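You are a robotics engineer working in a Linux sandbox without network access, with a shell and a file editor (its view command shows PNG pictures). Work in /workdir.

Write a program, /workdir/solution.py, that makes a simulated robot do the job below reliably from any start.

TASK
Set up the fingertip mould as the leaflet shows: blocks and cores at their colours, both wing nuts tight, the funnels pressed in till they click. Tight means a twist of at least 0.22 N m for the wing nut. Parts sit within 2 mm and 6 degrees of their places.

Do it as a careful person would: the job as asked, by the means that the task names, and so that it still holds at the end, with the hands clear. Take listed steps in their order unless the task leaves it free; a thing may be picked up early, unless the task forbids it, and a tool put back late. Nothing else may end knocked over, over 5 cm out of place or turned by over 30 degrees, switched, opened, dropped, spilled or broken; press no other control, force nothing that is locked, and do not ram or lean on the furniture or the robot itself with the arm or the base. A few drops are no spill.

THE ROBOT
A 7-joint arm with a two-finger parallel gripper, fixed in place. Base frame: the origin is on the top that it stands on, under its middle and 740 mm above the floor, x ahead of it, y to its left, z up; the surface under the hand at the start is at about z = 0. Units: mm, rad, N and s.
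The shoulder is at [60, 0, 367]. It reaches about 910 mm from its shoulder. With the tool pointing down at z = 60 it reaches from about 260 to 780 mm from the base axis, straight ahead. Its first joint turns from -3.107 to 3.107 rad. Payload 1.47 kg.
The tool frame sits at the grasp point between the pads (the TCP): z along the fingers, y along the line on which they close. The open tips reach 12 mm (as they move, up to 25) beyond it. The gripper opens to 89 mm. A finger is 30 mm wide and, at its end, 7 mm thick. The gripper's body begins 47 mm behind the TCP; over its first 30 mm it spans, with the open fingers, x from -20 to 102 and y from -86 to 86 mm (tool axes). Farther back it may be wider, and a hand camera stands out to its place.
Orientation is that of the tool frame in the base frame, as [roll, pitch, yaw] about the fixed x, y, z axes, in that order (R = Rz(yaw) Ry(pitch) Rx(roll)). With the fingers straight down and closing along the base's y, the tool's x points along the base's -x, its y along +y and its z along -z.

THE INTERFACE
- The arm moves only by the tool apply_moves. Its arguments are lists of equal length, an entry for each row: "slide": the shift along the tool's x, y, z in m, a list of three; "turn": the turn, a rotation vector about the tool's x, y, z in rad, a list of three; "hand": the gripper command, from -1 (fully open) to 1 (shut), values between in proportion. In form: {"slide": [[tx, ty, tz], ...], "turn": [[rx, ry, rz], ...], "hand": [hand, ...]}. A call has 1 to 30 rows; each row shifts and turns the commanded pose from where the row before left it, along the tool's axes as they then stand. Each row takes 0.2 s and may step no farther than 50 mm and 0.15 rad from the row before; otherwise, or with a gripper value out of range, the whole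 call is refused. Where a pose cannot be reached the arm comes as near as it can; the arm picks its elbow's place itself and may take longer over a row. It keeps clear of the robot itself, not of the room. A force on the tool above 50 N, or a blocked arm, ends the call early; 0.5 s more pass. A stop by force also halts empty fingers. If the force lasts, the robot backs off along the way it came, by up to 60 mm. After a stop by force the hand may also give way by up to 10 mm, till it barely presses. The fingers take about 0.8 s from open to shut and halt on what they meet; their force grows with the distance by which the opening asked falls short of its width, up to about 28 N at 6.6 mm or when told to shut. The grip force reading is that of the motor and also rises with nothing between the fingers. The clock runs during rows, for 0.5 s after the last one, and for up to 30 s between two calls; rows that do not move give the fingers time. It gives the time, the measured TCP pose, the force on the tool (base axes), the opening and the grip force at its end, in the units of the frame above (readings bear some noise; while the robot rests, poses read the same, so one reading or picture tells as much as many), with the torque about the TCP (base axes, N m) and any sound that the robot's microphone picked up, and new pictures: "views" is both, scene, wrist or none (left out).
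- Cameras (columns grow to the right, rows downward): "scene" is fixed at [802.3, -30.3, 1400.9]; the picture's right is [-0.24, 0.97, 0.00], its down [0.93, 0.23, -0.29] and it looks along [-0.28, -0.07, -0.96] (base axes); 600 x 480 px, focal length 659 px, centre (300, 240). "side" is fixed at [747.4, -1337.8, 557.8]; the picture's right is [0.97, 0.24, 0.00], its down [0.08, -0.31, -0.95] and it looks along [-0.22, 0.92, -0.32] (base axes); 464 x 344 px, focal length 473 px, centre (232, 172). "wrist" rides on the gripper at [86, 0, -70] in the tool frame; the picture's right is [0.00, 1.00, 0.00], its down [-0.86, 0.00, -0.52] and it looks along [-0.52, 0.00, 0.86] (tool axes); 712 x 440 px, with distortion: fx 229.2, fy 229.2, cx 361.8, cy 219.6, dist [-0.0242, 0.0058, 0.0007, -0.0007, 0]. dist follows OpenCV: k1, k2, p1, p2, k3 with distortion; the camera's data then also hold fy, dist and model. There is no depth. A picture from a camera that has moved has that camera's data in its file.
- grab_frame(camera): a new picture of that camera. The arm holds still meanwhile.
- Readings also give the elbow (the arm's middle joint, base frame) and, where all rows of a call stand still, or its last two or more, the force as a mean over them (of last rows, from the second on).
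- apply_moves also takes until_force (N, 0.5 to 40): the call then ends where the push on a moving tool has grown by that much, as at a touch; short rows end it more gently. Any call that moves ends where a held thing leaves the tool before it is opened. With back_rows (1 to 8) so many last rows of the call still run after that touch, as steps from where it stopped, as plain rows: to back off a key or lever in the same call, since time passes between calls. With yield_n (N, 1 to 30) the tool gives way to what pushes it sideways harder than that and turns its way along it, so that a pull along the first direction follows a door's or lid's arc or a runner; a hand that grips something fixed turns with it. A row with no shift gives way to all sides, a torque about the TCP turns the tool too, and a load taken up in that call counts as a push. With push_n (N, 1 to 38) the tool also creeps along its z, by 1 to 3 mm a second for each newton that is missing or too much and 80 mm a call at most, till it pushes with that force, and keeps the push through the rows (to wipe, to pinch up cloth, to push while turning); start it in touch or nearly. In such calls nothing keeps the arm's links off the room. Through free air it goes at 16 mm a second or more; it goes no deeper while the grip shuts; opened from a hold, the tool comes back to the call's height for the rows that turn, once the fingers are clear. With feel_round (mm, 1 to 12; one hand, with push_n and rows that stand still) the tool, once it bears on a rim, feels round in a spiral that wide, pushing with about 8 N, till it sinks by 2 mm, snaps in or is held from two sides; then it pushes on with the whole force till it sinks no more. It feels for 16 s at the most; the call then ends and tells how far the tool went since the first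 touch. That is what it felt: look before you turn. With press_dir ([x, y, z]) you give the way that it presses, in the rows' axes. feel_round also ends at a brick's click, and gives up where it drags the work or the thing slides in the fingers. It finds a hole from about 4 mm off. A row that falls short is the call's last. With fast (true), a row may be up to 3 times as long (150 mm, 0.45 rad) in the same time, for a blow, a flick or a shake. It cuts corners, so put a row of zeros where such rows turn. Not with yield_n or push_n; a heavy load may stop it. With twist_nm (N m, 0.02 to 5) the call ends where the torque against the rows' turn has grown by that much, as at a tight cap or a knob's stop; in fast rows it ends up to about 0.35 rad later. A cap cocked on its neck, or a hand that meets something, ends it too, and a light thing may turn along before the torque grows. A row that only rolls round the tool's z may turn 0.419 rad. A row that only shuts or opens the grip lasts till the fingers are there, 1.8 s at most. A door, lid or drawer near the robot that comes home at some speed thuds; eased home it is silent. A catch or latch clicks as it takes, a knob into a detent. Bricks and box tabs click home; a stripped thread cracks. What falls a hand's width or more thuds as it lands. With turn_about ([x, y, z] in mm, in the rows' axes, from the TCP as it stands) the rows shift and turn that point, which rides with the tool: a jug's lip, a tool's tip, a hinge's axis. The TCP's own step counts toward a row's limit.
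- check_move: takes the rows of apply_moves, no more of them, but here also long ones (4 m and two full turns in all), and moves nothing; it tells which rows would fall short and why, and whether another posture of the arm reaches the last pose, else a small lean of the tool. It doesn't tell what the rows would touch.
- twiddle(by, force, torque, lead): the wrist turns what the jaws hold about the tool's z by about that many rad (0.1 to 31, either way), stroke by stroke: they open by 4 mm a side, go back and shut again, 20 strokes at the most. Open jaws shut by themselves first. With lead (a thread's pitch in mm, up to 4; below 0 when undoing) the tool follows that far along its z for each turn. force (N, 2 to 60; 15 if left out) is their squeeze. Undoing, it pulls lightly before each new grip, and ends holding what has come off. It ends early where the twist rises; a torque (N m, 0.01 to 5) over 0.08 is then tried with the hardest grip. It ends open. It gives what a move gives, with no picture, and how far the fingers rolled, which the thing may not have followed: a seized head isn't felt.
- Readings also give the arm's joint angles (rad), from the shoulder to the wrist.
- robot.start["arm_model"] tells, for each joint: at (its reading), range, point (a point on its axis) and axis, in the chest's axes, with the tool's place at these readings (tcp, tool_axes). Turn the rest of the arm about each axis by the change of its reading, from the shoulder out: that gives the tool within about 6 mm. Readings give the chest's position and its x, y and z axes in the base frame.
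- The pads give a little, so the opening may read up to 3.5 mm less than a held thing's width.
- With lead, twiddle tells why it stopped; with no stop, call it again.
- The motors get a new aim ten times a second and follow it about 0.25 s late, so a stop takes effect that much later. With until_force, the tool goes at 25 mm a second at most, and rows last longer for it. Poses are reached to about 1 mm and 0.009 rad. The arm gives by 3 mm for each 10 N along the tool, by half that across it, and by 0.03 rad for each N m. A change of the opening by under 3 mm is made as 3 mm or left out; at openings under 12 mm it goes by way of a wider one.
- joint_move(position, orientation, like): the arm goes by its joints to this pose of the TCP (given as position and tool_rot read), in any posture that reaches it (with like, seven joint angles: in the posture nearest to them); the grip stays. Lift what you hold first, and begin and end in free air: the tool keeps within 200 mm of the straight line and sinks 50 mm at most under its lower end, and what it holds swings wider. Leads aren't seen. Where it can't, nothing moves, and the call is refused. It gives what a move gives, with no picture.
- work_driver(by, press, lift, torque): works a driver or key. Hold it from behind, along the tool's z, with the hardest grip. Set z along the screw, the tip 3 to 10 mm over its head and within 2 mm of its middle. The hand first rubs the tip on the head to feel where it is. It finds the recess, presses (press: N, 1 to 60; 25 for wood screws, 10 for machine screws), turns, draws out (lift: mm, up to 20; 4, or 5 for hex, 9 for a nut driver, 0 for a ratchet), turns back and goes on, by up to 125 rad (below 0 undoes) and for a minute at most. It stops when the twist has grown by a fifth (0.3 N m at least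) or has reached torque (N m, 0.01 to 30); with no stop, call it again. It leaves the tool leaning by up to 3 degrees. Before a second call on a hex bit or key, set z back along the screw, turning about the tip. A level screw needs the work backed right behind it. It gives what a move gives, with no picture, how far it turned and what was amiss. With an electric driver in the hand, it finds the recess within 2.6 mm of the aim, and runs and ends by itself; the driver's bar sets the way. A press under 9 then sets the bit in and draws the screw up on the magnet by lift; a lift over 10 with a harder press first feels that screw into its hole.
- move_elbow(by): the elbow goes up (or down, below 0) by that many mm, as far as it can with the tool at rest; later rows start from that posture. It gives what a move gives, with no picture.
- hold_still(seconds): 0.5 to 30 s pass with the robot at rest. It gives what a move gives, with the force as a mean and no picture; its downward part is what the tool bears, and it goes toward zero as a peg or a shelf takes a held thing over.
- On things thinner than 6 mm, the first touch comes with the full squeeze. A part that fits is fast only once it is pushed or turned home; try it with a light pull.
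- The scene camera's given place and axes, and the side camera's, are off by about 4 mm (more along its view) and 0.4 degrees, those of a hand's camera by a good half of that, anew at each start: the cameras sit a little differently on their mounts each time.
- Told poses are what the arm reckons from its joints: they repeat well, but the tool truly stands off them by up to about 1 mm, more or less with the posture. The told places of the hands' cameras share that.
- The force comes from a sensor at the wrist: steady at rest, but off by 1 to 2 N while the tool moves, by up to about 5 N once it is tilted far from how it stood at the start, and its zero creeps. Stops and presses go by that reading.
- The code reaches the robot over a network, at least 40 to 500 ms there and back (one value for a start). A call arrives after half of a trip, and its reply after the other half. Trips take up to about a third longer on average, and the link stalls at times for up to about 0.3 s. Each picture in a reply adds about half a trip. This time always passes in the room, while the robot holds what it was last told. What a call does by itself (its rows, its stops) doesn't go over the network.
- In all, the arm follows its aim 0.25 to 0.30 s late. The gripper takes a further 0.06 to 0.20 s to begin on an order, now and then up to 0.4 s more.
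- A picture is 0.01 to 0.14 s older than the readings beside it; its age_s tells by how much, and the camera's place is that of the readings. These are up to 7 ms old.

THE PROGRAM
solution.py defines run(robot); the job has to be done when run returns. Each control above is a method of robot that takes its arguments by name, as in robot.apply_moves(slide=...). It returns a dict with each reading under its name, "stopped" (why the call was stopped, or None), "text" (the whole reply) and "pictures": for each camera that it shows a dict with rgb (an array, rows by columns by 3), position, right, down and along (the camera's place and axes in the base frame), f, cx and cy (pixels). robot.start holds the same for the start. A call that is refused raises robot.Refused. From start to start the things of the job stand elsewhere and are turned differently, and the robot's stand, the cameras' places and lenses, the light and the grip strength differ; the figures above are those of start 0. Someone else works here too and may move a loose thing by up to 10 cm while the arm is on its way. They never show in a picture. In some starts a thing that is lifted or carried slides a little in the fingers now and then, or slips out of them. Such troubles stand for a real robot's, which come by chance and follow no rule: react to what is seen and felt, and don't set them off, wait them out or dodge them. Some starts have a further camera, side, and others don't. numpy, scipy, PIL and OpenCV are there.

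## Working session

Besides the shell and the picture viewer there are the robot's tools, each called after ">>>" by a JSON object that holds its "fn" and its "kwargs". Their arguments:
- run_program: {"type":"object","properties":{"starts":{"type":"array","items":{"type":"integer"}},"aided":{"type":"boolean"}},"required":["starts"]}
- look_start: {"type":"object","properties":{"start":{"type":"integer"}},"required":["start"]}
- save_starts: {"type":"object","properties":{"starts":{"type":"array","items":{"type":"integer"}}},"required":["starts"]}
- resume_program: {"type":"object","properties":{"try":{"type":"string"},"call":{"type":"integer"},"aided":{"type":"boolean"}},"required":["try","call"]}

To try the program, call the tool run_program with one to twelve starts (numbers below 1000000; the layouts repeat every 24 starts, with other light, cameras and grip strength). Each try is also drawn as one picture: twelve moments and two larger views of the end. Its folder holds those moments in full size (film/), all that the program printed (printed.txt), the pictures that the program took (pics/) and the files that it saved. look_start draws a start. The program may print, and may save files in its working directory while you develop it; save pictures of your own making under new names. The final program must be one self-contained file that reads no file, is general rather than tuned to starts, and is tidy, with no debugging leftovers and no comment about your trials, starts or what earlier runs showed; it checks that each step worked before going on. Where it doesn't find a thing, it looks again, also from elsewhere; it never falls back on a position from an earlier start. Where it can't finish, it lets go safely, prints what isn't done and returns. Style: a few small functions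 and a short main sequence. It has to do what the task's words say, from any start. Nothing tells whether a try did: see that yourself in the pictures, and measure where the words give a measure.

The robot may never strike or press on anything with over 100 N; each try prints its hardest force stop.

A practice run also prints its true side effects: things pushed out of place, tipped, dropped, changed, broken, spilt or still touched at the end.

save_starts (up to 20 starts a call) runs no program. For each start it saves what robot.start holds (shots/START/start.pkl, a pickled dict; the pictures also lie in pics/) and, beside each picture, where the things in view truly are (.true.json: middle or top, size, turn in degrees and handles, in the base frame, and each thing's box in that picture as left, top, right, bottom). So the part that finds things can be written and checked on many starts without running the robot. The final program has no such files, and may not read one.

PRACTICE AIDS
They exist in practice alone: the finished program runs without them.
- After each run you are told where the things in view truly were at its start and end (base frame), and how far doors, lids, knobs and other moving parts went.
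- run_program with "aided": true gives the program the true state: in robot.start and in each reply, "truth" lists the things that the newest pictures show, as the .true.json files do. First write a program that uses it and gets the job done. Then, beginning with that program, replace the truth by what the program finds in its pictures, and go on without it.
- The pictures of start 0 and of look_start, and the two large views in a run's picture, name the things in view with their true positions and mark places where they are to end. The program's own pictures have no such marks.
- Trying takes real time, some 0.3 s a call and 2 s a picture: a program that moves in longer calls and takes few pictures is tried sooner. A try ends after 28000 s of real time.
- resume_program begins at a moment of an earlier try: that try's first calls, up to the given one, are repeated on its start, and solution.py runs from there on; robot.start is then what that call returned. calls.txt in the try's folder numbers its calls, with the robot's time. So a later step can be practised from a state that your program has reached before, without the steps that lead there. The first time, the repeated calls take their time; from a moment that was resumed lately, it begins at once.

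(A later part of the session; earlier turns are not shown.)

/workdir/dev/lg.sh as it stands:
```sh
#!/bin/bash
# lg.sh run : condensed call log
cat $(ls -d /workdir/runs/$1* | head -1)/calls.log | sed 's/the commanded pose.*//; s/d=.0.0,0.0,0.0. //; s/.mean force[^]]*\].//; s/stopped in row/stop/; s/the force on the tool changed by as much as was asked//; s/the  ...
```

>>> {"fn": "run_program", "kwargs": {"starts": [33,40,44,35,37,26], "aided": true}}

```text
start 33: the program ran to its end; ended at 1818 s after 745 calls; force stops 2, the hardest at 50 N; side effects: none; picture: runs/047_start33/film.png
truly, at the start (base frame, mm): cavity block middle [191.0, 327.0, 18.0], turned -118.0 degrees; finger core middle [288.0, 269.0, 21.0], turned -107.0 degrees; cavity block middle [267.0, 388.0, 18.0], turned -95.0 degrees; finger core middle [387.0, 439.0, 21.0], turned -111.0 degrees; cavity block middle [171.0, 159.0, 18.0], turned -52.0 degrees; finger core middle [355.0, 352.0, 21.0], turned 105.0 degrees; core plate middle [425.0, 280.0, 16.0], turned -90.0 degrees; keeper bar middle [425.0, -120.0, 17.0], turned -90.0 degrees; wing nut middle [216.0, -133.0, 9.0], turned -46.0 degrees; wing nut middle [277.0, -342.0, 9.0], turned -11.0 degrees; pouring funnel middle [314.0, -73.0, 11.0], turned 90.0 degrees; pouring funnel middle [396.0, -193.0, 11.0], turned -8.0 degrees; pouring funnel middle [296.0, -285.0, 12.0], turned -80.0 degrees; leaflet middle [575.0, 110.0, 133.0], turned -93.0 degrees
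truly, at the end (base frame, mm): cavity block middle [310.0, 140.0, 26.0], turned 90.0 degrees; finger core middle [303.0, 140.0, 43.0], turned -89.0 degrees; cavity block middle [310.0, 80.0, 26.0], turned 90.0 degrees; finger core middle [303.0, 80.0, 43.0], turned -90.0 degrees; cavity block middle [310.0, 20.0, 26.0], turned -90.0 degrees; finger core middle [303.0, 19.0, 43.0], turned 90.0 degrees; core plate middle [310.0, 80.0, 48.0], turned -90.0 degrees; keeper bar middle [303.0, 80.0, 69.0], turned 90.0 degrees; wing nut middle [147.0, 424.0, 11.0], turned -51.0 degrees; wing nut middle [277.0, -342.0, 9.0], turned -11.0 degrees; pouring funnel middle [314.0, -73.0, 11.0], turned 90.0 degrees; pouring funnel middle [396.0, -193.0, 11.0], turned -8.0 degrees; pouring funnel middle [296.0, -285.0, 12.0], turned -80.0 degrees
red block: dropped for the test
red block: the part slipped out of the fingers
yellow block: dropped for the test
blue block: dropped for the test
core plate: dropped for the test
red core: dropped for the test
yellow core: dropped for the test
blue core: dropped for the test
keeper bar: dropped for the test
wing nut: dropped for the test
wing nut: the part slipped out of the fingers
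Stopped: gave up on the wing nut. Not done: fit nuts, fit funnels
calls 745 time 1672 cpu 507

start 40: the program ran to its end; ended at 1259 s after 634 calls; force stops 0; side effects: none; picture: runs/047_start40/film.png
truly, at the start (base frame, mm): cavity block middle [266.0, 34.0, 18.0], turned -169.0 degrees; finger core middle [436.0, 86.0, 21.0], turned -31.0 degrees; cavity block middle [192.0, 102.0, 18.0], turned -59.0 degrees; finger core middle [285.0, 182.0, 25.0], turned -45.0 degrees; cavity block middle [334.0, -69.0, 18.0], turned 111.0 degrees; finger core middle [392.0, 68.0, 25.0], turned 50.0 degrees; core plate middle [456.0, 145.0, 16.0], turned -45.0 degrees; keeper bar middle [739.0, -138.0, 17.0], turned -45.0 degrees; wing nut middle [615.0, -195.0, 8.0], turned 108.0 degrees; wing nut middle [503.0, -253.0, 9.0], turned 43.0 degrees; pouring funnel middle [687.0, -174.0, 11.0], turned -109.0 degrees; pouring funnel middle [725.0, -258.0, 36.0], turned -45.0 degrees; pouring funnel middle [773.0, -272.0, 11.0], turned -163.0 degrees; leaflet middle [713.0, 108.0, 133.0], turned -44.0 degrees
truly, at the end (base frame, mm): cavity block middle [473.0, -35.0, 26.0], turned 134.0 degrees; finger core middle [469.0, -40.0, 65.0], turned 135.0 degrees; cavity block middle [516.0, -78.0, 26.0], turned 135.0 degrees; finger core middle [285.0, 182.0, 25.0], turned -45.0 degrees; cavity block middle [559.0, -120.0, 26.0], turned -45.0 degrees; finger core middle [392.0, 68.0, 25.0], turned 50.0 degrees; core plate middle [516.0, -78.0, 48.0], turned -45.0 degrees; keeper bar middle [742.0, -135.0, 17.0], turned -49.0 degrees; wing nut middle [615.0, -195.0, 8.0], turned 108.0 degrees; wing nut middle [503.0, -253.0, 9.0], turned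 43.0 degrees; pouring funnel middle [755.0, -233.0, 11.0], turned -97.0 degrees; pouring funnel middle [725.0, -258.0, 36.0], turned -45.0 degrees; pouring funnel middle [775.0, -273.0, 11.0], turned -167.0 degrees; leaflet middle [715.0, 110.0, 133.0], turned -43.0 degrees
red block: dropped for the test
yellow block: dropped for the test
blue block: dropped for the test
core plate: dropped for the test
red core: dropped for the test
Stopped: gave up on the red core. Not done: hang cores, lay bar, fit nuts, fit funnels
calls 634 time 1029 cpu 163

start 44: the program ran to its end; ended at 1542 s after 682 calls; force stops 0; side effects: none; picture: runs/047_start44/film.png
truly, at the start (base frame, mm): cavity block middle [162.0, 274.0, 18.0], turned -96.0 degrees; finger core middle [231.0, 209.0, 21.0], turned 60.0 degrees; cavity block middle [247.0, 461.0, 18.0], turned -84.0 degrees; finger core middle [490.0, 357.0, 21.0], turned -19.0 degrees; cavity block middle [159.0, 136.0, 18.0], turned 13.0 degrees; finger core middle [367.0, 365.0, 7.0], turned -93.0 degrees; core plate middle [425.0, 280.0, 16.0], turned -90.0 degrees; keeper bar middle [425.0, -120.0, 17.0], turned -90.0 degrees; wing nut middle [224.0, -218.0, 9.0], turned 168.0 degrees; pouring funnel middle [370.0, -116.0, 11.0], turned -10.0 degrees; pouring funnel middle [304.0, -156.0, 19.0], turned 174.0 degrees; pouring funnel middle [361.0, -326.0, 11.0], turned -116.0 degrees; leaflet middle [575.0, 81.0, 133.0], turned -91.0 degrees
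truly, at the end (base frame, mm): cavity block middle [310.0, 140.0, 26.0], turned 90.0 degrees; finger core middle [303.0, 140.0, 43.0], turned 90.0 degrees; cavity block middle [310.0, 81.0, 26.0], turned -90.0 degrees; finger core middle [304.0, 80.0, 43.0], turned -90.0 degrees; cavity block middle [310.0, 20.0, 26.0], turned -90.0 degrees; finger core middle [304.0, 20.0, 43.0], turned 91.0 degrees; core plate middle [311.0, 80.0, 48.0], turned -90.0 degrees; keeper bar middle [569.0, -352.0, 9.0], turned -91.0 degrees; wing nut middle [188.0, -86.0, 9.0], turned -98.0 degrees; wing nut middle [224.0, -218.0, 9.0], turned 168.0 degrees; pouring funnel middle [368.0, -83.0, 11.0], turned -62.0 degrees; pouring funnel middle [266.0, -68.0, 11.0], turned 71.0 degrees; pouring funnel middle [361.0, -326.0, 11.0], turned -116.0 degrees
red block: the fingers met something beside it
red block: dropped for the test
yellow block: dropped for the test
blue block: dropped for the test
core plate: dropped for the test
red core: dropped for the test
yellow core: dropped for the test
blue core: dropped for the test
keeper bar: dropped for the test
Stopped: gave up on the keeper bar. Not done: lay bar, fit nuts, fit funnels
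calls 682 time 1466 cpu 437

start 35: the program ran to its end; ended at 2182 s after 1174 calls; force stops 0; side effects: none; picture: runs/047_start35/film.png
truly, at the start (base frame, mm): cavity block middle [542.0, 375.0, 18.0], turned -94.0 degrees; finger core middle [599.0, 245.0, 21.0], turned 125.0 degrees; cavity block middle [642.0, 415.0, 18.0], turned -124.0 degrees; finger core middle [756.0, 368.0, 21.0], turned 129.0 degrees; cavity block middle [499.0, 204.0, 18.0], turned 73.0 degrees; finger core middle [704.0, 237.0, 25.0], turned -135.0 degrees; core plate middle [715.0, 109.0, 16.0], turned -138.0 degrees; keeper bar middle [428.0, -173.0, 17.0], turned -135.0 degrees; wing nut middle [343.0, -26.0, 8.0], turned -157.0 degrees; wing nut middle [261.0, 43.0, 9.0], turned -109.0 degrees; pouring funnel middle [430.0, -120.0, 11.0], turned -96.0 degrees; pouring funnel middle [341.0, -177.0, 11.0], turned 104.0 degrees; pouring funnel middle [372.0, -363.0, 11.0], turned -169.0 degrees
truly, at the end (base frame, mm): cavity block middle [531.0, 92.0, 26.0], turned -135.0 degrees; finger core middle [525.0, 97.0, 43.0], turned 45.0 degrees; cavity block middle [488.0, 50.0, 26.0], turned 45.0 degrees; finger core middle [482.0, 54.0, 43.0], turned -135.0 degrees; cavity block middle [446.0, 7.0, 26.0], turned 45.0 degrees; finger core middle [440.0, 12.0, 43.0], turned -135.0 degrees; core plate middle [488.0, 49.0, 48.0], turned -135.0 degrees; keeper bar middle [483.0, 54.0, 69.0], turned -135.0 degrees; wing nut middle [407.0, -22.0, 85.0], turned 118.0 degrees; wing nut middle [559.0, 131.0, 85.0], turned -162.0 degrees; pouring funnel middle [540.0, 82.0, 74.0], turned -100.0 degrees; pouring funnel middle [498.0, 39.0, 74.0],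 turned 144.0 degrees; pouring funnel middle [455.0, -3.0, 74.0], turned -64.0 degrees; leaflet middle [693.0, -133.0, 133.0], turned -135.0 degrees
red block: the part slipped out of the fingers
red block: the part slipped out of the fingers
yellow block: dropped for the test
blue block: dropped for the test
core plate: dropped for the test
red core: dropped for the test
red core: the part slipped out of the fingers
yellow core: dropped for the test
blue core: dropped for the test
keeper bar: dropped for the test
wing nut: dropped for the test
wing nut: dropped for the test
funnel: dropped for the test
funnel: dropped for the test
funnel: dropped for the test
The mould is set up.
calls 1174 time 1909 cpu 264

start 37: the program ran to its end; ended at 2227 s after 1086 calls; force stops 0; side effects: none; picture: runs/047_start37/film.png
truly, at the start (base frame, mm): cavity block middle [746.0, -175.0, 18.0], turned 68.0 degrees; finger core middle [413.0, -181.0, 21.0], turned -67.0 degrees; cavity block middle [797.0, -287.0, 18.0], turned 151.0 degrees; finger core middle [736.0, -340.0, 25.0], turned -78.0 degrees; cavity block middle [686.0, 16.0, 18.0], turned -80.0 degrees; finger core middle [661.0, -279.0, 25.0], turned 135.0 degrees; core plate middle [534.0, -286.0, 16.0], turned 135.0 degrees; keeper bar middle [251.0, -3.0, 17.0], turned 135.0 degrees; wing nut middle [551.0, 212.0, 9.0], turned -77.0 degrees; wing nut middle [322.0, 158.0, 9.0], turned -8.0 degrees; pouring funnel middle [329.0, 42.0, 11.0], turned -58.0 degrees; pouring funnel middle [265.0, 117.0, 36.0], turned 135.0 degrees; pouring funnel middle [283.0, 281.0, 11.0], turned 90.0 degrees; leaflet middle [291.0, -248.0, 133.0], turned 133.0 degrees
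truly, at the end (base frame, mm): cavity block middle [516.0, -106.0, 26.0], turned 135.0 degrees; finger core middle [520.0, -101.0, 43.0], turned -45.0 degrees; cavity block middle [473.0, -64.0, 26.0], turned 135.0 degrees; finger core middle [478.0, -58.0, 43.0], turned -45.0 degrees; cavity block middle [431.0, -21.0, 26.0], turned -45.0 degrees; finger core middle [436.0, -16.0, 43.0], turned 137.0 degrees; core plate middle [473.0, -63.0, 48.0], turned 135.0 degrees; keeper bar middle [479.0, -59.0, 69.0], turned 135.0 degrees; wing nut middle [402.0, 18.0, 85.0], turned -88.0 degrees; wing nut middle [555.0, -135.0, 85.0], turned -9.0 degrees; pouring funnel middle [506.0, -116.0, 74.0], turned -90.0 degrees; pouring funnel middle [421.0, -31.0, 74.0], turned 109.0 degrees; pouring funnel middle [463.0, -73.0, 74.0], turned -119.0 degrees; leaflet middle [291.0, -248.0, 133.0], turned 133.0 degrees
red block: dropped for the test
yellow block: dropped for the test
blue block: dropped for the test
core plate: dropped for the test
red core: dropped for the test
yellow core: dropped for the test
blue core: dropped for the test
blue core: the part slipped out of the fingers
keeper bar: dropped for the test
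wing nut: dropped for the test
wing nut: dropped for the test
funnel: dropped for the test
funnel: dropped for the test
funnel: dropped for the test
The mould is set up.
calls 1086 time 1961 cpu 286

start 26: the program ran to its end; ended at 1801 s after 998 calls; force stops 0; side effects: none; picture: runs/047_start26/film.png
truly, at the start (base frame, mm): cavity block middle [254.0, -15.0, 18.0], turned 2.0 degrees; finger core middle [399.0, 33.0, 21.0], turned 90.0 degrees; cavity block middle [159.0, 33.0, 18.0], turned -54.0 degrees; finger core middle [272.0, 204.0, 21.0], turned 44.0 degrees; cavity block middle [307.0, -181.0, 18.0], turned 27.0 degrees; finger core middle [315.0, 125.0, 21.0], turned 90.0 degrees; core plate middle [456.0, 74.0, 16.0], turned -45.0 degrees; keeper bar middle [739.0, -209.0, 17.0], turned -45.0 degrees; wing nut middle [455.0, -366.0, 9.0], turned -81.0 degrees; wing nut middle [585.0, -356.0, 9.0], turned 80.0 degrees; pouring funnel middle [685.0, -191.0, 11.0], turned -108.0 degrees; pouring funnel middle [660.0, -418.0, 11.0], turned 147.0 degrees; pouring funnel middle [701.0, -534.0, 11.0], turned -65.0 degrees; leaflet middle [757.0, 2.0, 133.0], turned -45.0 degrees
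truly, at the end (base frame, mm): cavity block middle [474.0, -106.0, 26.0], turned -45.0 degrees; finger core middle [469.0, -111.0, 43.0], turned -45.0 degrees; cavity block middle [516.0, -149.0, 26.0], turned 135.0 degrees; finger core middle [511.0, -153.0, 43.0], turned -45.0 degrees; cavity block middle [559.0, -191.0, 26.0], turned 135.0 degrees; finger core middle [554.0, -196.0, 43.0], turned 135.0 degrees; core plate middle [516.0, -148.0, 48.0], turned -45.0 degrees; keeper bar middle [511.0, -153.0, 69.0], turned 135.0 degrees; wing nut middle [435.0, -77.0, 85.0], turned 108.0 degrees; wing nut middle [588.0, -230.0, 85.0], turned 61.0 degrees; pouring funnel middle [568.0, -181.0, 74.0], turned 13.0 degrees; pouring funnel middle [483.0, -96.0, 74.0], turned -172.0 degrees; pouring funnel middle [526.0, -138.0, 74.0], turned -36.0 degrees; leaflet middle [757.0, 2.0, 133.0], turned -45.0 degrees
red block: dropped for the test
yellow block: dropped for the test
blue block: dropped for the test
core plate: dropped for the test
red core: dropped for the test
yellow core: dropped for the test
blue core: dropped for the test
keeper bar: dropped for the test
wing nut: dropped for the test
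wing nut: dropped for the test
funnel: dropped for the test
funnel: dropped for the test
funnel: dropped for the test
The mould is set up.
calls 998 time 1553 cpu 186
```

```bash
cd /workdir/dev; ./lg.sh 047_start40 > /tmp/l; n=$(grep -n "=====" /tmp/l | tail -1 | cut -d: -f1); tail -n +$n /tmp/l | grep -v "joint \|n=1 h=" | grep -v "fit \(wing\|funnel\|yellow core\|blue core\|keeper\)" | cut -c1-140 | head -70
```

```text
  # ===== 5 put red core
  # locate red core (([436.65,  85.19,  21.  ]), 0)
  # plan red core 2 cost 0.1 w30 open46.0 rel40.0 lean 0,0 tcp[ 0.    0.   47.13] 0.9s
  # fit red core 0.92 [-0.3  -0.17 -0.12] [-0.2   0.06  0.16]
314 n=1 d=[-0.3,-0.2,20] h=-0.03 -> [436,84.8,87.4] [-0.5,0.3,-0.2] [-0.04,-0.05,0] 46.1 
315 until_force=6 n=6 d=[0,0,40] h=-0.03 -> [436.4,85,47.3] [-0.6,0.2,0] [-0.03,-0.08,0.01] 46.1 
  # fit red core 0.65 [-0.14 -0.02  0.32] [ 0.03 -0.4  -0.02]
318 until_force=20 n=5 d=[0,0,-45] h=1.0 -> [436.3,85.1,92.3] [-1,0.2,-0.6] [-0.03,-0.15,0] 29.6 
  # DROP red core [440.4  73.7 129.3]
  # TROUBLE dropped for the test
324 n=4 d=[0,0,-60] h=-0.03 -> [440.8,74.8,190.3] [-0.7,0.6,0] [-0.09,-0.09,0] 45.5 
  # locate red core (([409.26, 100.24,  11.89]), 75)
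  # plan red core 2 None 0.4s
  # plan red core 192 None 1.3s
  # plan red core 0 None 0.0s
  # plan red core 192 None 1.9s
335 until_force=7.0 n=10 d=[0,0,60] h=1.0 -> [399.3,112.7,65.6] [-0.8,0.1,-0.3] [-0.01,-0.1,0] 0.0 
336 until_force=3.0 n=9 d=[0,0,13] h=1.0 -> [398.9,112.7,56.6] [-0.5,0.3,0.2] [-0.04,-0.06,0] 0.0 ["stop 8: ; 
337 n=1 d=[0,0,1.2] h=1.0 -> [398.8,112.7,56.5] [-1.2,0.2,2.7] [-0.05,-0.04,0] 0.0 
338 until_force=15 n=12 d=[13.4,-32.3,0] h=1.0 -> [431,100,56.6] [-2,1.4,3.7] [0.08,-0.04,0] 0.0 
339 n=1 d=[0,0,-12] h=1.0 -> [431.5,99.7,67] [-0.6,0.4,-0.2] [-0.06,-0.07,0] 0.0 
340 n=3 d=[0,0,-60] h=1.0 -> [430.4,99.3,127.2] [-0.9,0.1,-0.1] [-0.02,-0.1,-0.01] 0.0 
  # locate red core (([431.48,  89.94,  11.89]), 75)
  # plan red core 2 cost 2.4 w18 open28.0 rel28.0 lean 45,-30 tcp[-12.68   0.    45.96] 0.7s
  # fit red core 0.93 [ 0.44  0.15 -0.04] [-0.05 -0.03 -0.35]
351 n=1 d=[0.1,-0.7,20.1] h=0.37 -> [405.9,131.4,58.9] [-1.1,0.9,-0.5] [-0.12,-0.15,0.03] 28.1 
352 until_force=6 n=6 d=[0,0,40] h=0.37 -> [420.6,107.2,30.6] [-0.9,0.7,-0.2] [-0.08,-0.11,0.02] 28.1 
  # fit red core 0.8 [-0.27  0.03  0.22] [ 0.01 -0.66  0.01]
355 until_force=20 n=5 d=[31.8,0,-31.8] h=1.0 -> [420.3,107.2,75.2] [-1,0.3,-0.3] [-0.03,-0.12,0.05] 18.0 
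  # fit red core 0.68 [-0.04 -0.06 -0.15] [ 0.  0. -0.]
  # fit core plate 0.83 [ 0.31 -0.13  0.33] [-0.   -0.01  0.09]
360 until_force=10 n=1 d=[4.1,-0.1,6.5] h=1.0 -> [477.9,-49.9,106.6] [-1.2,-0.3,-0.5] [0.05,-0.11,-0.06] 18.0 
361 until_force=9.0 n=1 d=[2.5,0,4.3] h=1.0 -> [478.2,-50.1,101.6] [-1.3,-0.5,-0.3] [0.07,-0.14,-0.08] 18.0 
362 until_force=5.0 n=7 d=[4.5,0,7.8] h=1.0 -> [478,-50.1,92.7] [-1.4,-0.6,-0.4] [0.09,-0.15,-0.09] 18.0 
364 n=5 d=[0,0,-60] h=0.37 -> [499.4,-71.4,144.2] [-1.1,-0.6,-0.3] [0.09,-0.11,-0.08] 28.1 
  # fit core plate 0.82 [ 0.01  0.27 -0.21] [ 0.39 -0.13  0.16]
  # fit red core 0.05 [-0.43 -0.4   0.04] [ 0.05 -0.05  0.94]
  # fit red core 0.24 [0.01 0.33 0.08] [ 0.23 -0.11  0.39]
  # locate red core (([468.74, -40.8 ,  64.87]), 0)
  # plan red core 2 cost 0.1 w30 open46.0 rel40.0 lean 0,0 tcp[ 0.    0.   47.13] 0.7s
  # fit red core 0.88 [-0.19 -0.16 -0.19] [ 0.02 -0.12  0.08]
381 n=1 d=[-0.4,-0.1,20.2] h=-0.03 -> [468.4,-40.5,130.6] [-0.8,-0.2,0.2] [0.03,-0.11,0] 46.1 
382 until_force=6 n=6 d=[0,0,40] h=-0.03 -> [468.3,-40.8,91] [-0.6,-0.2,0.1] [0.02,-0.09,0] 46.1 
  # fit red core 0.47 [-0.35  0.05  0.05] [-0.03 -0.08  0.02]
  # fit red core 0.47 [-0.07  0.03 -3.19] [-0.   -0.02  0.  ]
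  # fit red core 0.07 [0.02 0.01 1.24] [-0.  0.  0.]
  # fit red core 0.32 [ 0.03  0.01 -0.02] [-0.    0.08  0.  ]
  # fit red core 0.2 [0.   0.   1.88] [-0.    0.03  0.  ]
  # fit red core 0.21 [-0.07 -0.   -1.61] [ 0.   -0.04 -0.  ]
  # fit red core 0.49 [-1.27  0.03  1.12] [-0.11  0.16  0.07]
385 until_force=20 n=5 d=[0.1,0.2,-45] h=1.0 -> [468.5,-40.7,136.6] [-0.7,0.1,-0.4] [-0.01,-0.09,-0.01] 29.9 
  # fit red core 0.58 [-0.05  0.09 -0.03] [-0.01 -0.    0.  ]
  # fit red core 0.57 [-0.09  0.08 -3.03] [-0.01 -0.15  0.  ]
  # fit red core 0.15 [0.03 0.07 1.75] [-0.    0.01  0.  ]
  # fit red core 0.39 [0.07 0.07 0.41] [-0.    0.16  0.  ]
  # fit red core 0.22 [0.14 0.04 1.62] [-0.    0.31  0.  ]
  # fit red core 0.14 [-0.06  0.02 -1.07] [-0.   -0.09  0.  ]
  # fit red core 0.62 [-1.1   0.07  1.17] [-0.28  0.04  0.18]
  # fit core plate 0.89 [ 0.24 -0.22  0.22] [-0.   -0.01  0.14]
388 until_force=10 n=1 d=[-0.1,0.3,7.8] h=1.0 -> [468.8,-40.7,107.7] [-0.7,0,0.4] [0,-0.12,0] 29.9 
389 until_force=9.0 n=1 d=[0,0,5] h=1.0 -> [468.9,-40.6,102.5] [-0.6,0.2,0.1] [-0.04,-0.07,0] 29.9 
390 until_force=5.0 n=7 d=[0,0,9] h=1.0 -> [469.1,-41,97.5] [-0.6,0.1,-0.2] [-0.02,-0.08,-0.01] 29.9 ["stop 7: ; 
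391 until_force=9.0 n=1 d=[0.8,0.8,-4.7] h=1.0 -> [470,-41,102] [-0.8,0.2,-0.1] [-0.03,-0.12,0] 29.9 
392 until_force=5.0 n=7 d=[0,0,9] h=1.0 -> [470.3,-41,98.5] [-1,0.4,0.4] [-0.05,-0.11,0] 29.9 ["stop 6: ; 
393 until_force=9.0 n=1 d=[-1.6,-1.6,-3.7] h=1.0 -> [467.4,-40.6,101.7] [-0.7,0,0] [0,-0.08,0] 29.9 
394 until_force=5.0 n=7 d=[0,0,9] h=1.0 -> [467.8,-41.1,93.2] [-0.7,-0.1,-0.2] [0.01,-0.1,0] 29.9 
396 n=4 d=[0,0,-60] h=0.1 -> [467.2,-41.6,153.5] [-1,0.1,-0.2] [-0.01,-0.13,-0.01] 39.7 
  # fit core plate 0.88 [ 0.52 -0.26  0.4 ] [-0.07  0.08 -0.06]
  # fit red core 0.11 [ 0.01  1.01 -0.17] [-0.13  0.02 -0.45]
  # fit red core 0.23 [-0.17 -0.79  0.12] [-0.16  0.14 -0.13]
```

```bash
cd /workdir/dev; wc -l src/*; cat src/9_job*
```

```text
  147 src/1_geometry.py
  155 src/2_shapes.py
  313 src/3_vision.py
  210 src/4_kinematics.py
  108 src/5_arm.py
  192 src/6_bench.py
  215 src/7_planning.py
  183 src/8_skills.py
  226 src/9_job.py
 1749 total
# --------------------------------------------------------------------------------------- job

BAR_TOP, NUT_START, NUT_GRIP, NUT_OPENING, PITCH = 74.0, 81.3, 103.0, 51.0, 1.25
SNUG, TIGHT, WING_LAG = 0.15, 0.36, 0.35
FUNNEL_TOP, PRESS = 102.0, 42.0
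TAPS = [np.zeros(3), *ring(1.1, 0, corners=8)[[0, 4, 2, 6, 1, 5, 3, 7]], *ring(2.1, 0, corners=12)[np.arange(12) * 5 % 12]]


class Job:
    """The steps of the leaflet."""

    def __init__(self, robot):
        self.arm = Arm(robot)
        self.bench = Bench(self.arm)
        self.hand = Hand(self.arm, self.bench)

    def look_round(self):
        """Find the mould, its colours, the leaflet and all parts."""
        bench = self.bench
        views = bench.survey(bench.find_mould())
        bench.read_labels(views)
        bench.find_leaflet(views)
        bench.take_stock(views, bench.parts)
        bench.search(*bench.parts)

    def station(self, part):
        """Where along the mould the part's colour is marked."""
        return STATIONS[[label.colour for label in self.bench.labels].index(part.colour)]

    def persist(self, step, part, *details):
        """Repeat a step with a part till it tells that it is done."""
        for self.attempt in range(12):
            try:
                self.hand.recover()
                if step(part, *details):
                    return
            except Trouble as trouble:
                print(f"{part.name}: {trouble}")
        raise Failure(f"gave up on the {part.name}")

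    def feel_in(self, tool, depth):
        """Find the mouth of a round part's seat by feeling round on its rim."""
        arm = self.arm
        if self.hand.lower(tool, depth + 3, max(0, depth - 9)) > depth - 3.5:
            arm.stay(3, push_n=9, feel_round=3, press_dir=(-Z @ arm.aim[:3, :3]).tolist())
            arm.aim = arm.pose

    def tap_in(self, tool, depth):
        """Find the mouth of a seat by light touches, so that nothing loose is rubbed out of its place."""
        for tap in TAPS:
            if not depth - 3.5 < self.hand.lower(shift(*tap) @ tool, depth + 3, max(0, depth - 9), 5.0) < depth + 2.5:
                break

    def thread(self, seat):
        """Bring the held part through the mouth of its seat and down to its goal."""
        arm, hand, depth = self.arm, self.hand, self.hand.plan.goal.depth
        for _ in range(3 if seat.round else 2):
            tool = hand.hover(seat.support)
            if not hand.sure:
                raise Trouble("it has shifted in the fingers")
            arm.move(shift(z=depth + 8) @ tool, step=8, until_force=10)
            (self.feel_in if seat.round else self.tap_in)(tool, depth)
            height = arm.pose[2, 3] - tool[2, 3]
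            if height < depth - 3.5:
                if height > 1.5:
                    hand.lower(shift(z=tool[2, 3] - arm.aim[2, 3]) @ arm.aim, min(4, height), 0, 8.0)
                return
            arm.move(shift(z=12) @ arm.aim)
        raise Trouble("it did not go in")

    def sits(self, part, seat, views):
        """Tell whether the views show the part in its seat."""
        seen = part.expected_at(seat.nearest(part))
        if fit(seen, views, (1, 1, 0.8, 0.01, 0.01, 0.05), self.bench.things(part)) < 0.55 or not seat.holds(seen):
            return False
        part.pose = seat.nearest(seen)
        return True

    def review(self, seats):
        """Look which parts are still in their seats, in doubt from several sides."""
        views = [self.arm.look()]
        for part, seat in seats.items():
            if part.placed and not self.sits(part, seat, views):
                part.placed = self.sits(part, seat, self.bench.look_at(part))

    def put(self, part, seats):
        """Work towards having a part in its seat; tell whether it is seen to sit there."""
        seat = seats[part]
        self.bench.inspect(part)
        if seat.holds(part):
            part.pose, part.placed = seat.nearest(part), True
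        elif self.hand.take(part, seat.goals(part), 9 + 2 * self.attempt):
            self.thread(seat)
            self.hand.let_go()
            part.placed = True
            self.review(seats)
        return part.placed

    def seat_all(self, seats):
        """Put parts in their seats in this order, and again those that get disturbed."""
        for _ in range(3 * len(seats)):
            loose = [part for part in seats if not part.placed]
            if not loose:
                return
            self.persist(self.put, loose[0], seats)
        raise Failure("the parts do not stay in their seats")

    def astride(self, nut):
        """The two poses of the tool in which the fingers stand beside the wings of a nut on its stud."""
        place = shift(*nut.pose[:2, 3], self.bench.mould.pose[2, 3] + NUT_GRIP)
        return around(place @ turn(Z * heading(nut.pose[:3, 0])) @ turn(Y * PI), 2)

    def clearance(self, nut):
        """How high a nut stands above the bar."""
        return nut.pose[2, 3] - self.bench.mould.pose[2, 3] - BAR_TOP

    def stroke(self, nut, angle, step, torque):
        """Take a new grip on the nut and turn it by up to that angle; tell how far it went and if it met the torque."""
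        arm = self.arm
        arm.open_to(NUT_OPENING)
        arm.move(min(self.astride(nut), key=lambda tool: norm(offset(arm.aim, tool))))
        if arm.joints[6] > 1.2 and arm.roll(-PI, 0.4, 0.2):
            raise Trouble("the fingers caught on its wings")
        arm.open_to(0)
        if not 13 < arm.width < 24:
            raise Trouble("the fingers missed it")
        start = heading(arm.pose[:3, 0])
        stopped = arm.roll(min(angle, 2.0 - arm.joints[6], 30 * step - 0.01, 4), step, torque)
        turned = (start - heading(arm.pose[:3, 0]) + 1) % (2 * PI) - 1
        nut.pose = nut.pose @ turn(-Z * turned) @ shift(z=-turned * PITCH / (2 * PI))
        if stopped and "torque" not in stopped:
            raise Trouble(f"the hand was stopped ({stopped})")
        return turned, bool(stopped)

    def screw(self, nut, torque):
        """Run a nut down to the bar and, with a torque, on till it bears that; tell whether it is seen down there."""
        arm, bench, hand = self.arm, self.bench, self.hand
        hand.come_to(self.astride(nut), NUT_OPENING)
        bench.confirm(nut, [arm.look()], (0.02, 0.02, 0.02, 0.001, 0.001, 0.2))
        if arm.move(min(self.astride(nut), key=lambda tool: norm(offset(arm.aim, tool))), step=10, until_force=8):
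            raise Trouble("the fingers met something beside it")
        firm = False
        while self.clearance(nut) > 0.2 and not firm:
            _, firm = self.stroke(nut, (self.clearance(nut) - 0.17) * 2 * PI / PITCH, 0.3, 0.3)
        for _ in range(8 if torque else 0):
            turned, firm = self.stroke(nut, PI, 0.06, torque)
            firm = firm and turned < 0.15
            if firm:
                break
        hand.withdraw(NUT_OPENING)
        return self.is_down(nut) and (firm or not torque)

    def is_down(self, nut):
        """Look how the nut stands, its wings maybe lagging behind the fingers; tell that nothing shows it above the bar."""
        view, guesses = self.arm.look(), [nut.at(nut.pose @ turn(Z * lag)) for lag in (0, WING_LAG)]
        merits = [fit(guess, [view], (0.2, 0.2, 4, 0.002, 0.002, 0.1), self.bench.things(nut)) for guess in guesses]
        seen = guesses[np.argmax(merits)]
        high = max(merits) > 0.45 and self.clearance(seen) > 1.6
        if max(merits) > 0.45:
            rise = self.clearance(seen) - self.clearance(nut) - 0.5 if high else 0
            nut.pose = shift(*nut.pose[:3, 3] + Z * rise) @ turn(Z * heading(seen.pose[:3, 0]))
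        return not high

    def press(self, funnel, snaps):
        """Press on a funnel with the shut fingers till it clicks; snaps is the count of clicks before it was put in."""
        arm = self.arm
        if arm.snaps == snaps:
            top = shift(*funnel.pose[:2, 3], self.bench.mould.pose[2, 3] + FUNNEL_TOP + fingertip(0))
            tool = self.hand.come_to(around(top @ turn(Z * (heading(self.bench.mould.pose[:3, 0]) + self.attempt)) @ turn(Y * PI), 4), 0)
            self.hand.lower(tool, 10, -3, 3.0)
            while arm.snaps == snaps and norm(arm.force) < PRESS and arm.pose[2, 3] > tool[2, 3] - 4 and arm.aim[2, 3] > tool[2, 3] - 20:
                arm.move(shift(z=-1.5 if norm(arm.force) < 30 else -0.8) @ arm.aim)
            self.hand.withdraw(0)
        return arm.snaps > snaps

    def set_blocks(self):
        self.seat_all({block: Seat(self.bench.mould, shift(self.station(block), 0, 8), 16) for block in self.bench.blocks})

    def hang_cores(self):
        """The cores hang in the core plate, which goes on the studs first."""
        bench = self.bench
        cores = {core: Seat(bench.plate, shift(self.station(core), STUD_Y, -22), 30) for core in bench.cores}
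        self.seat_all({bench.plate: Seat(bench.mould, shift(z=44), 44), **cores})

    def lay_bar(self):
        self.seat_all({self.bench.bar: Seat(self.bench.mould, shift(0, STUD_Y, 64), 24)})

    def fit_nuts(self):
        """The bar rocks on the cores, so both nuts go down to it before either is tightened."""
        first, second = self.bench.nuts
        self.seat_all({nut: Seat(self.bench.mould, shift(x, STUD_Y, NUT_START), STUD_TOP - NUT_START, True)
                       for nut, x in zip(self.bench.nuts, STUDS)})
        for nut, torque in ((first, 0), (second, SNUG), (first, TIGHT), (second, TIGHT)):
            self.persist(self.screw, nut, torque)

    def fit_funnels(self):
        for funnel, x in zip(self.bench.funnels, STATIONS):
            snaps = self.arm.snaps
            self.seat_all({funnel: Seat(self.bench.plate, shift(x, FUNNEL_Y, 1.8), 6.2, True)})
            self.persist(self.press, funnel, snaps)

    def stand_clear(self):
        """Put down what is still held, and take the hand up and away from the mould."""
        for last_resort in (False, False, True):
            try:
                if last_resort and self.arm.load_width:
                    self.hand.lower(shift(z=-self.arm.aim[2, 3]) @ self.arm.aim, 10, force=4.0)
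                    self.hand.let_go()
                self.hand.recover()
                self.arm.move(shift(z=max(0, 230 - self.arm.pose[2, 3])) @ self.arm.aim, until_force=10)
                return
            except Trouble as trouble:
                print(trouble)


def run(robot):
    job = Job(robot)
    steps = [job.look_round, job.set_blocks, job.hang_cores, job.lay_bar, job.fit_nuts, job.fit_funnels]
    try:
        while steps:
            steps[0]()
            steps.pop(0)
        print("The mould is set up.")
    except (Trouble, Failure) as trouble:
        print(f"Stopped: {trouble}. Not done:", ", ".join(step.__name__.replace("_", " ") for step in steps))
    job.stand_clear()
```

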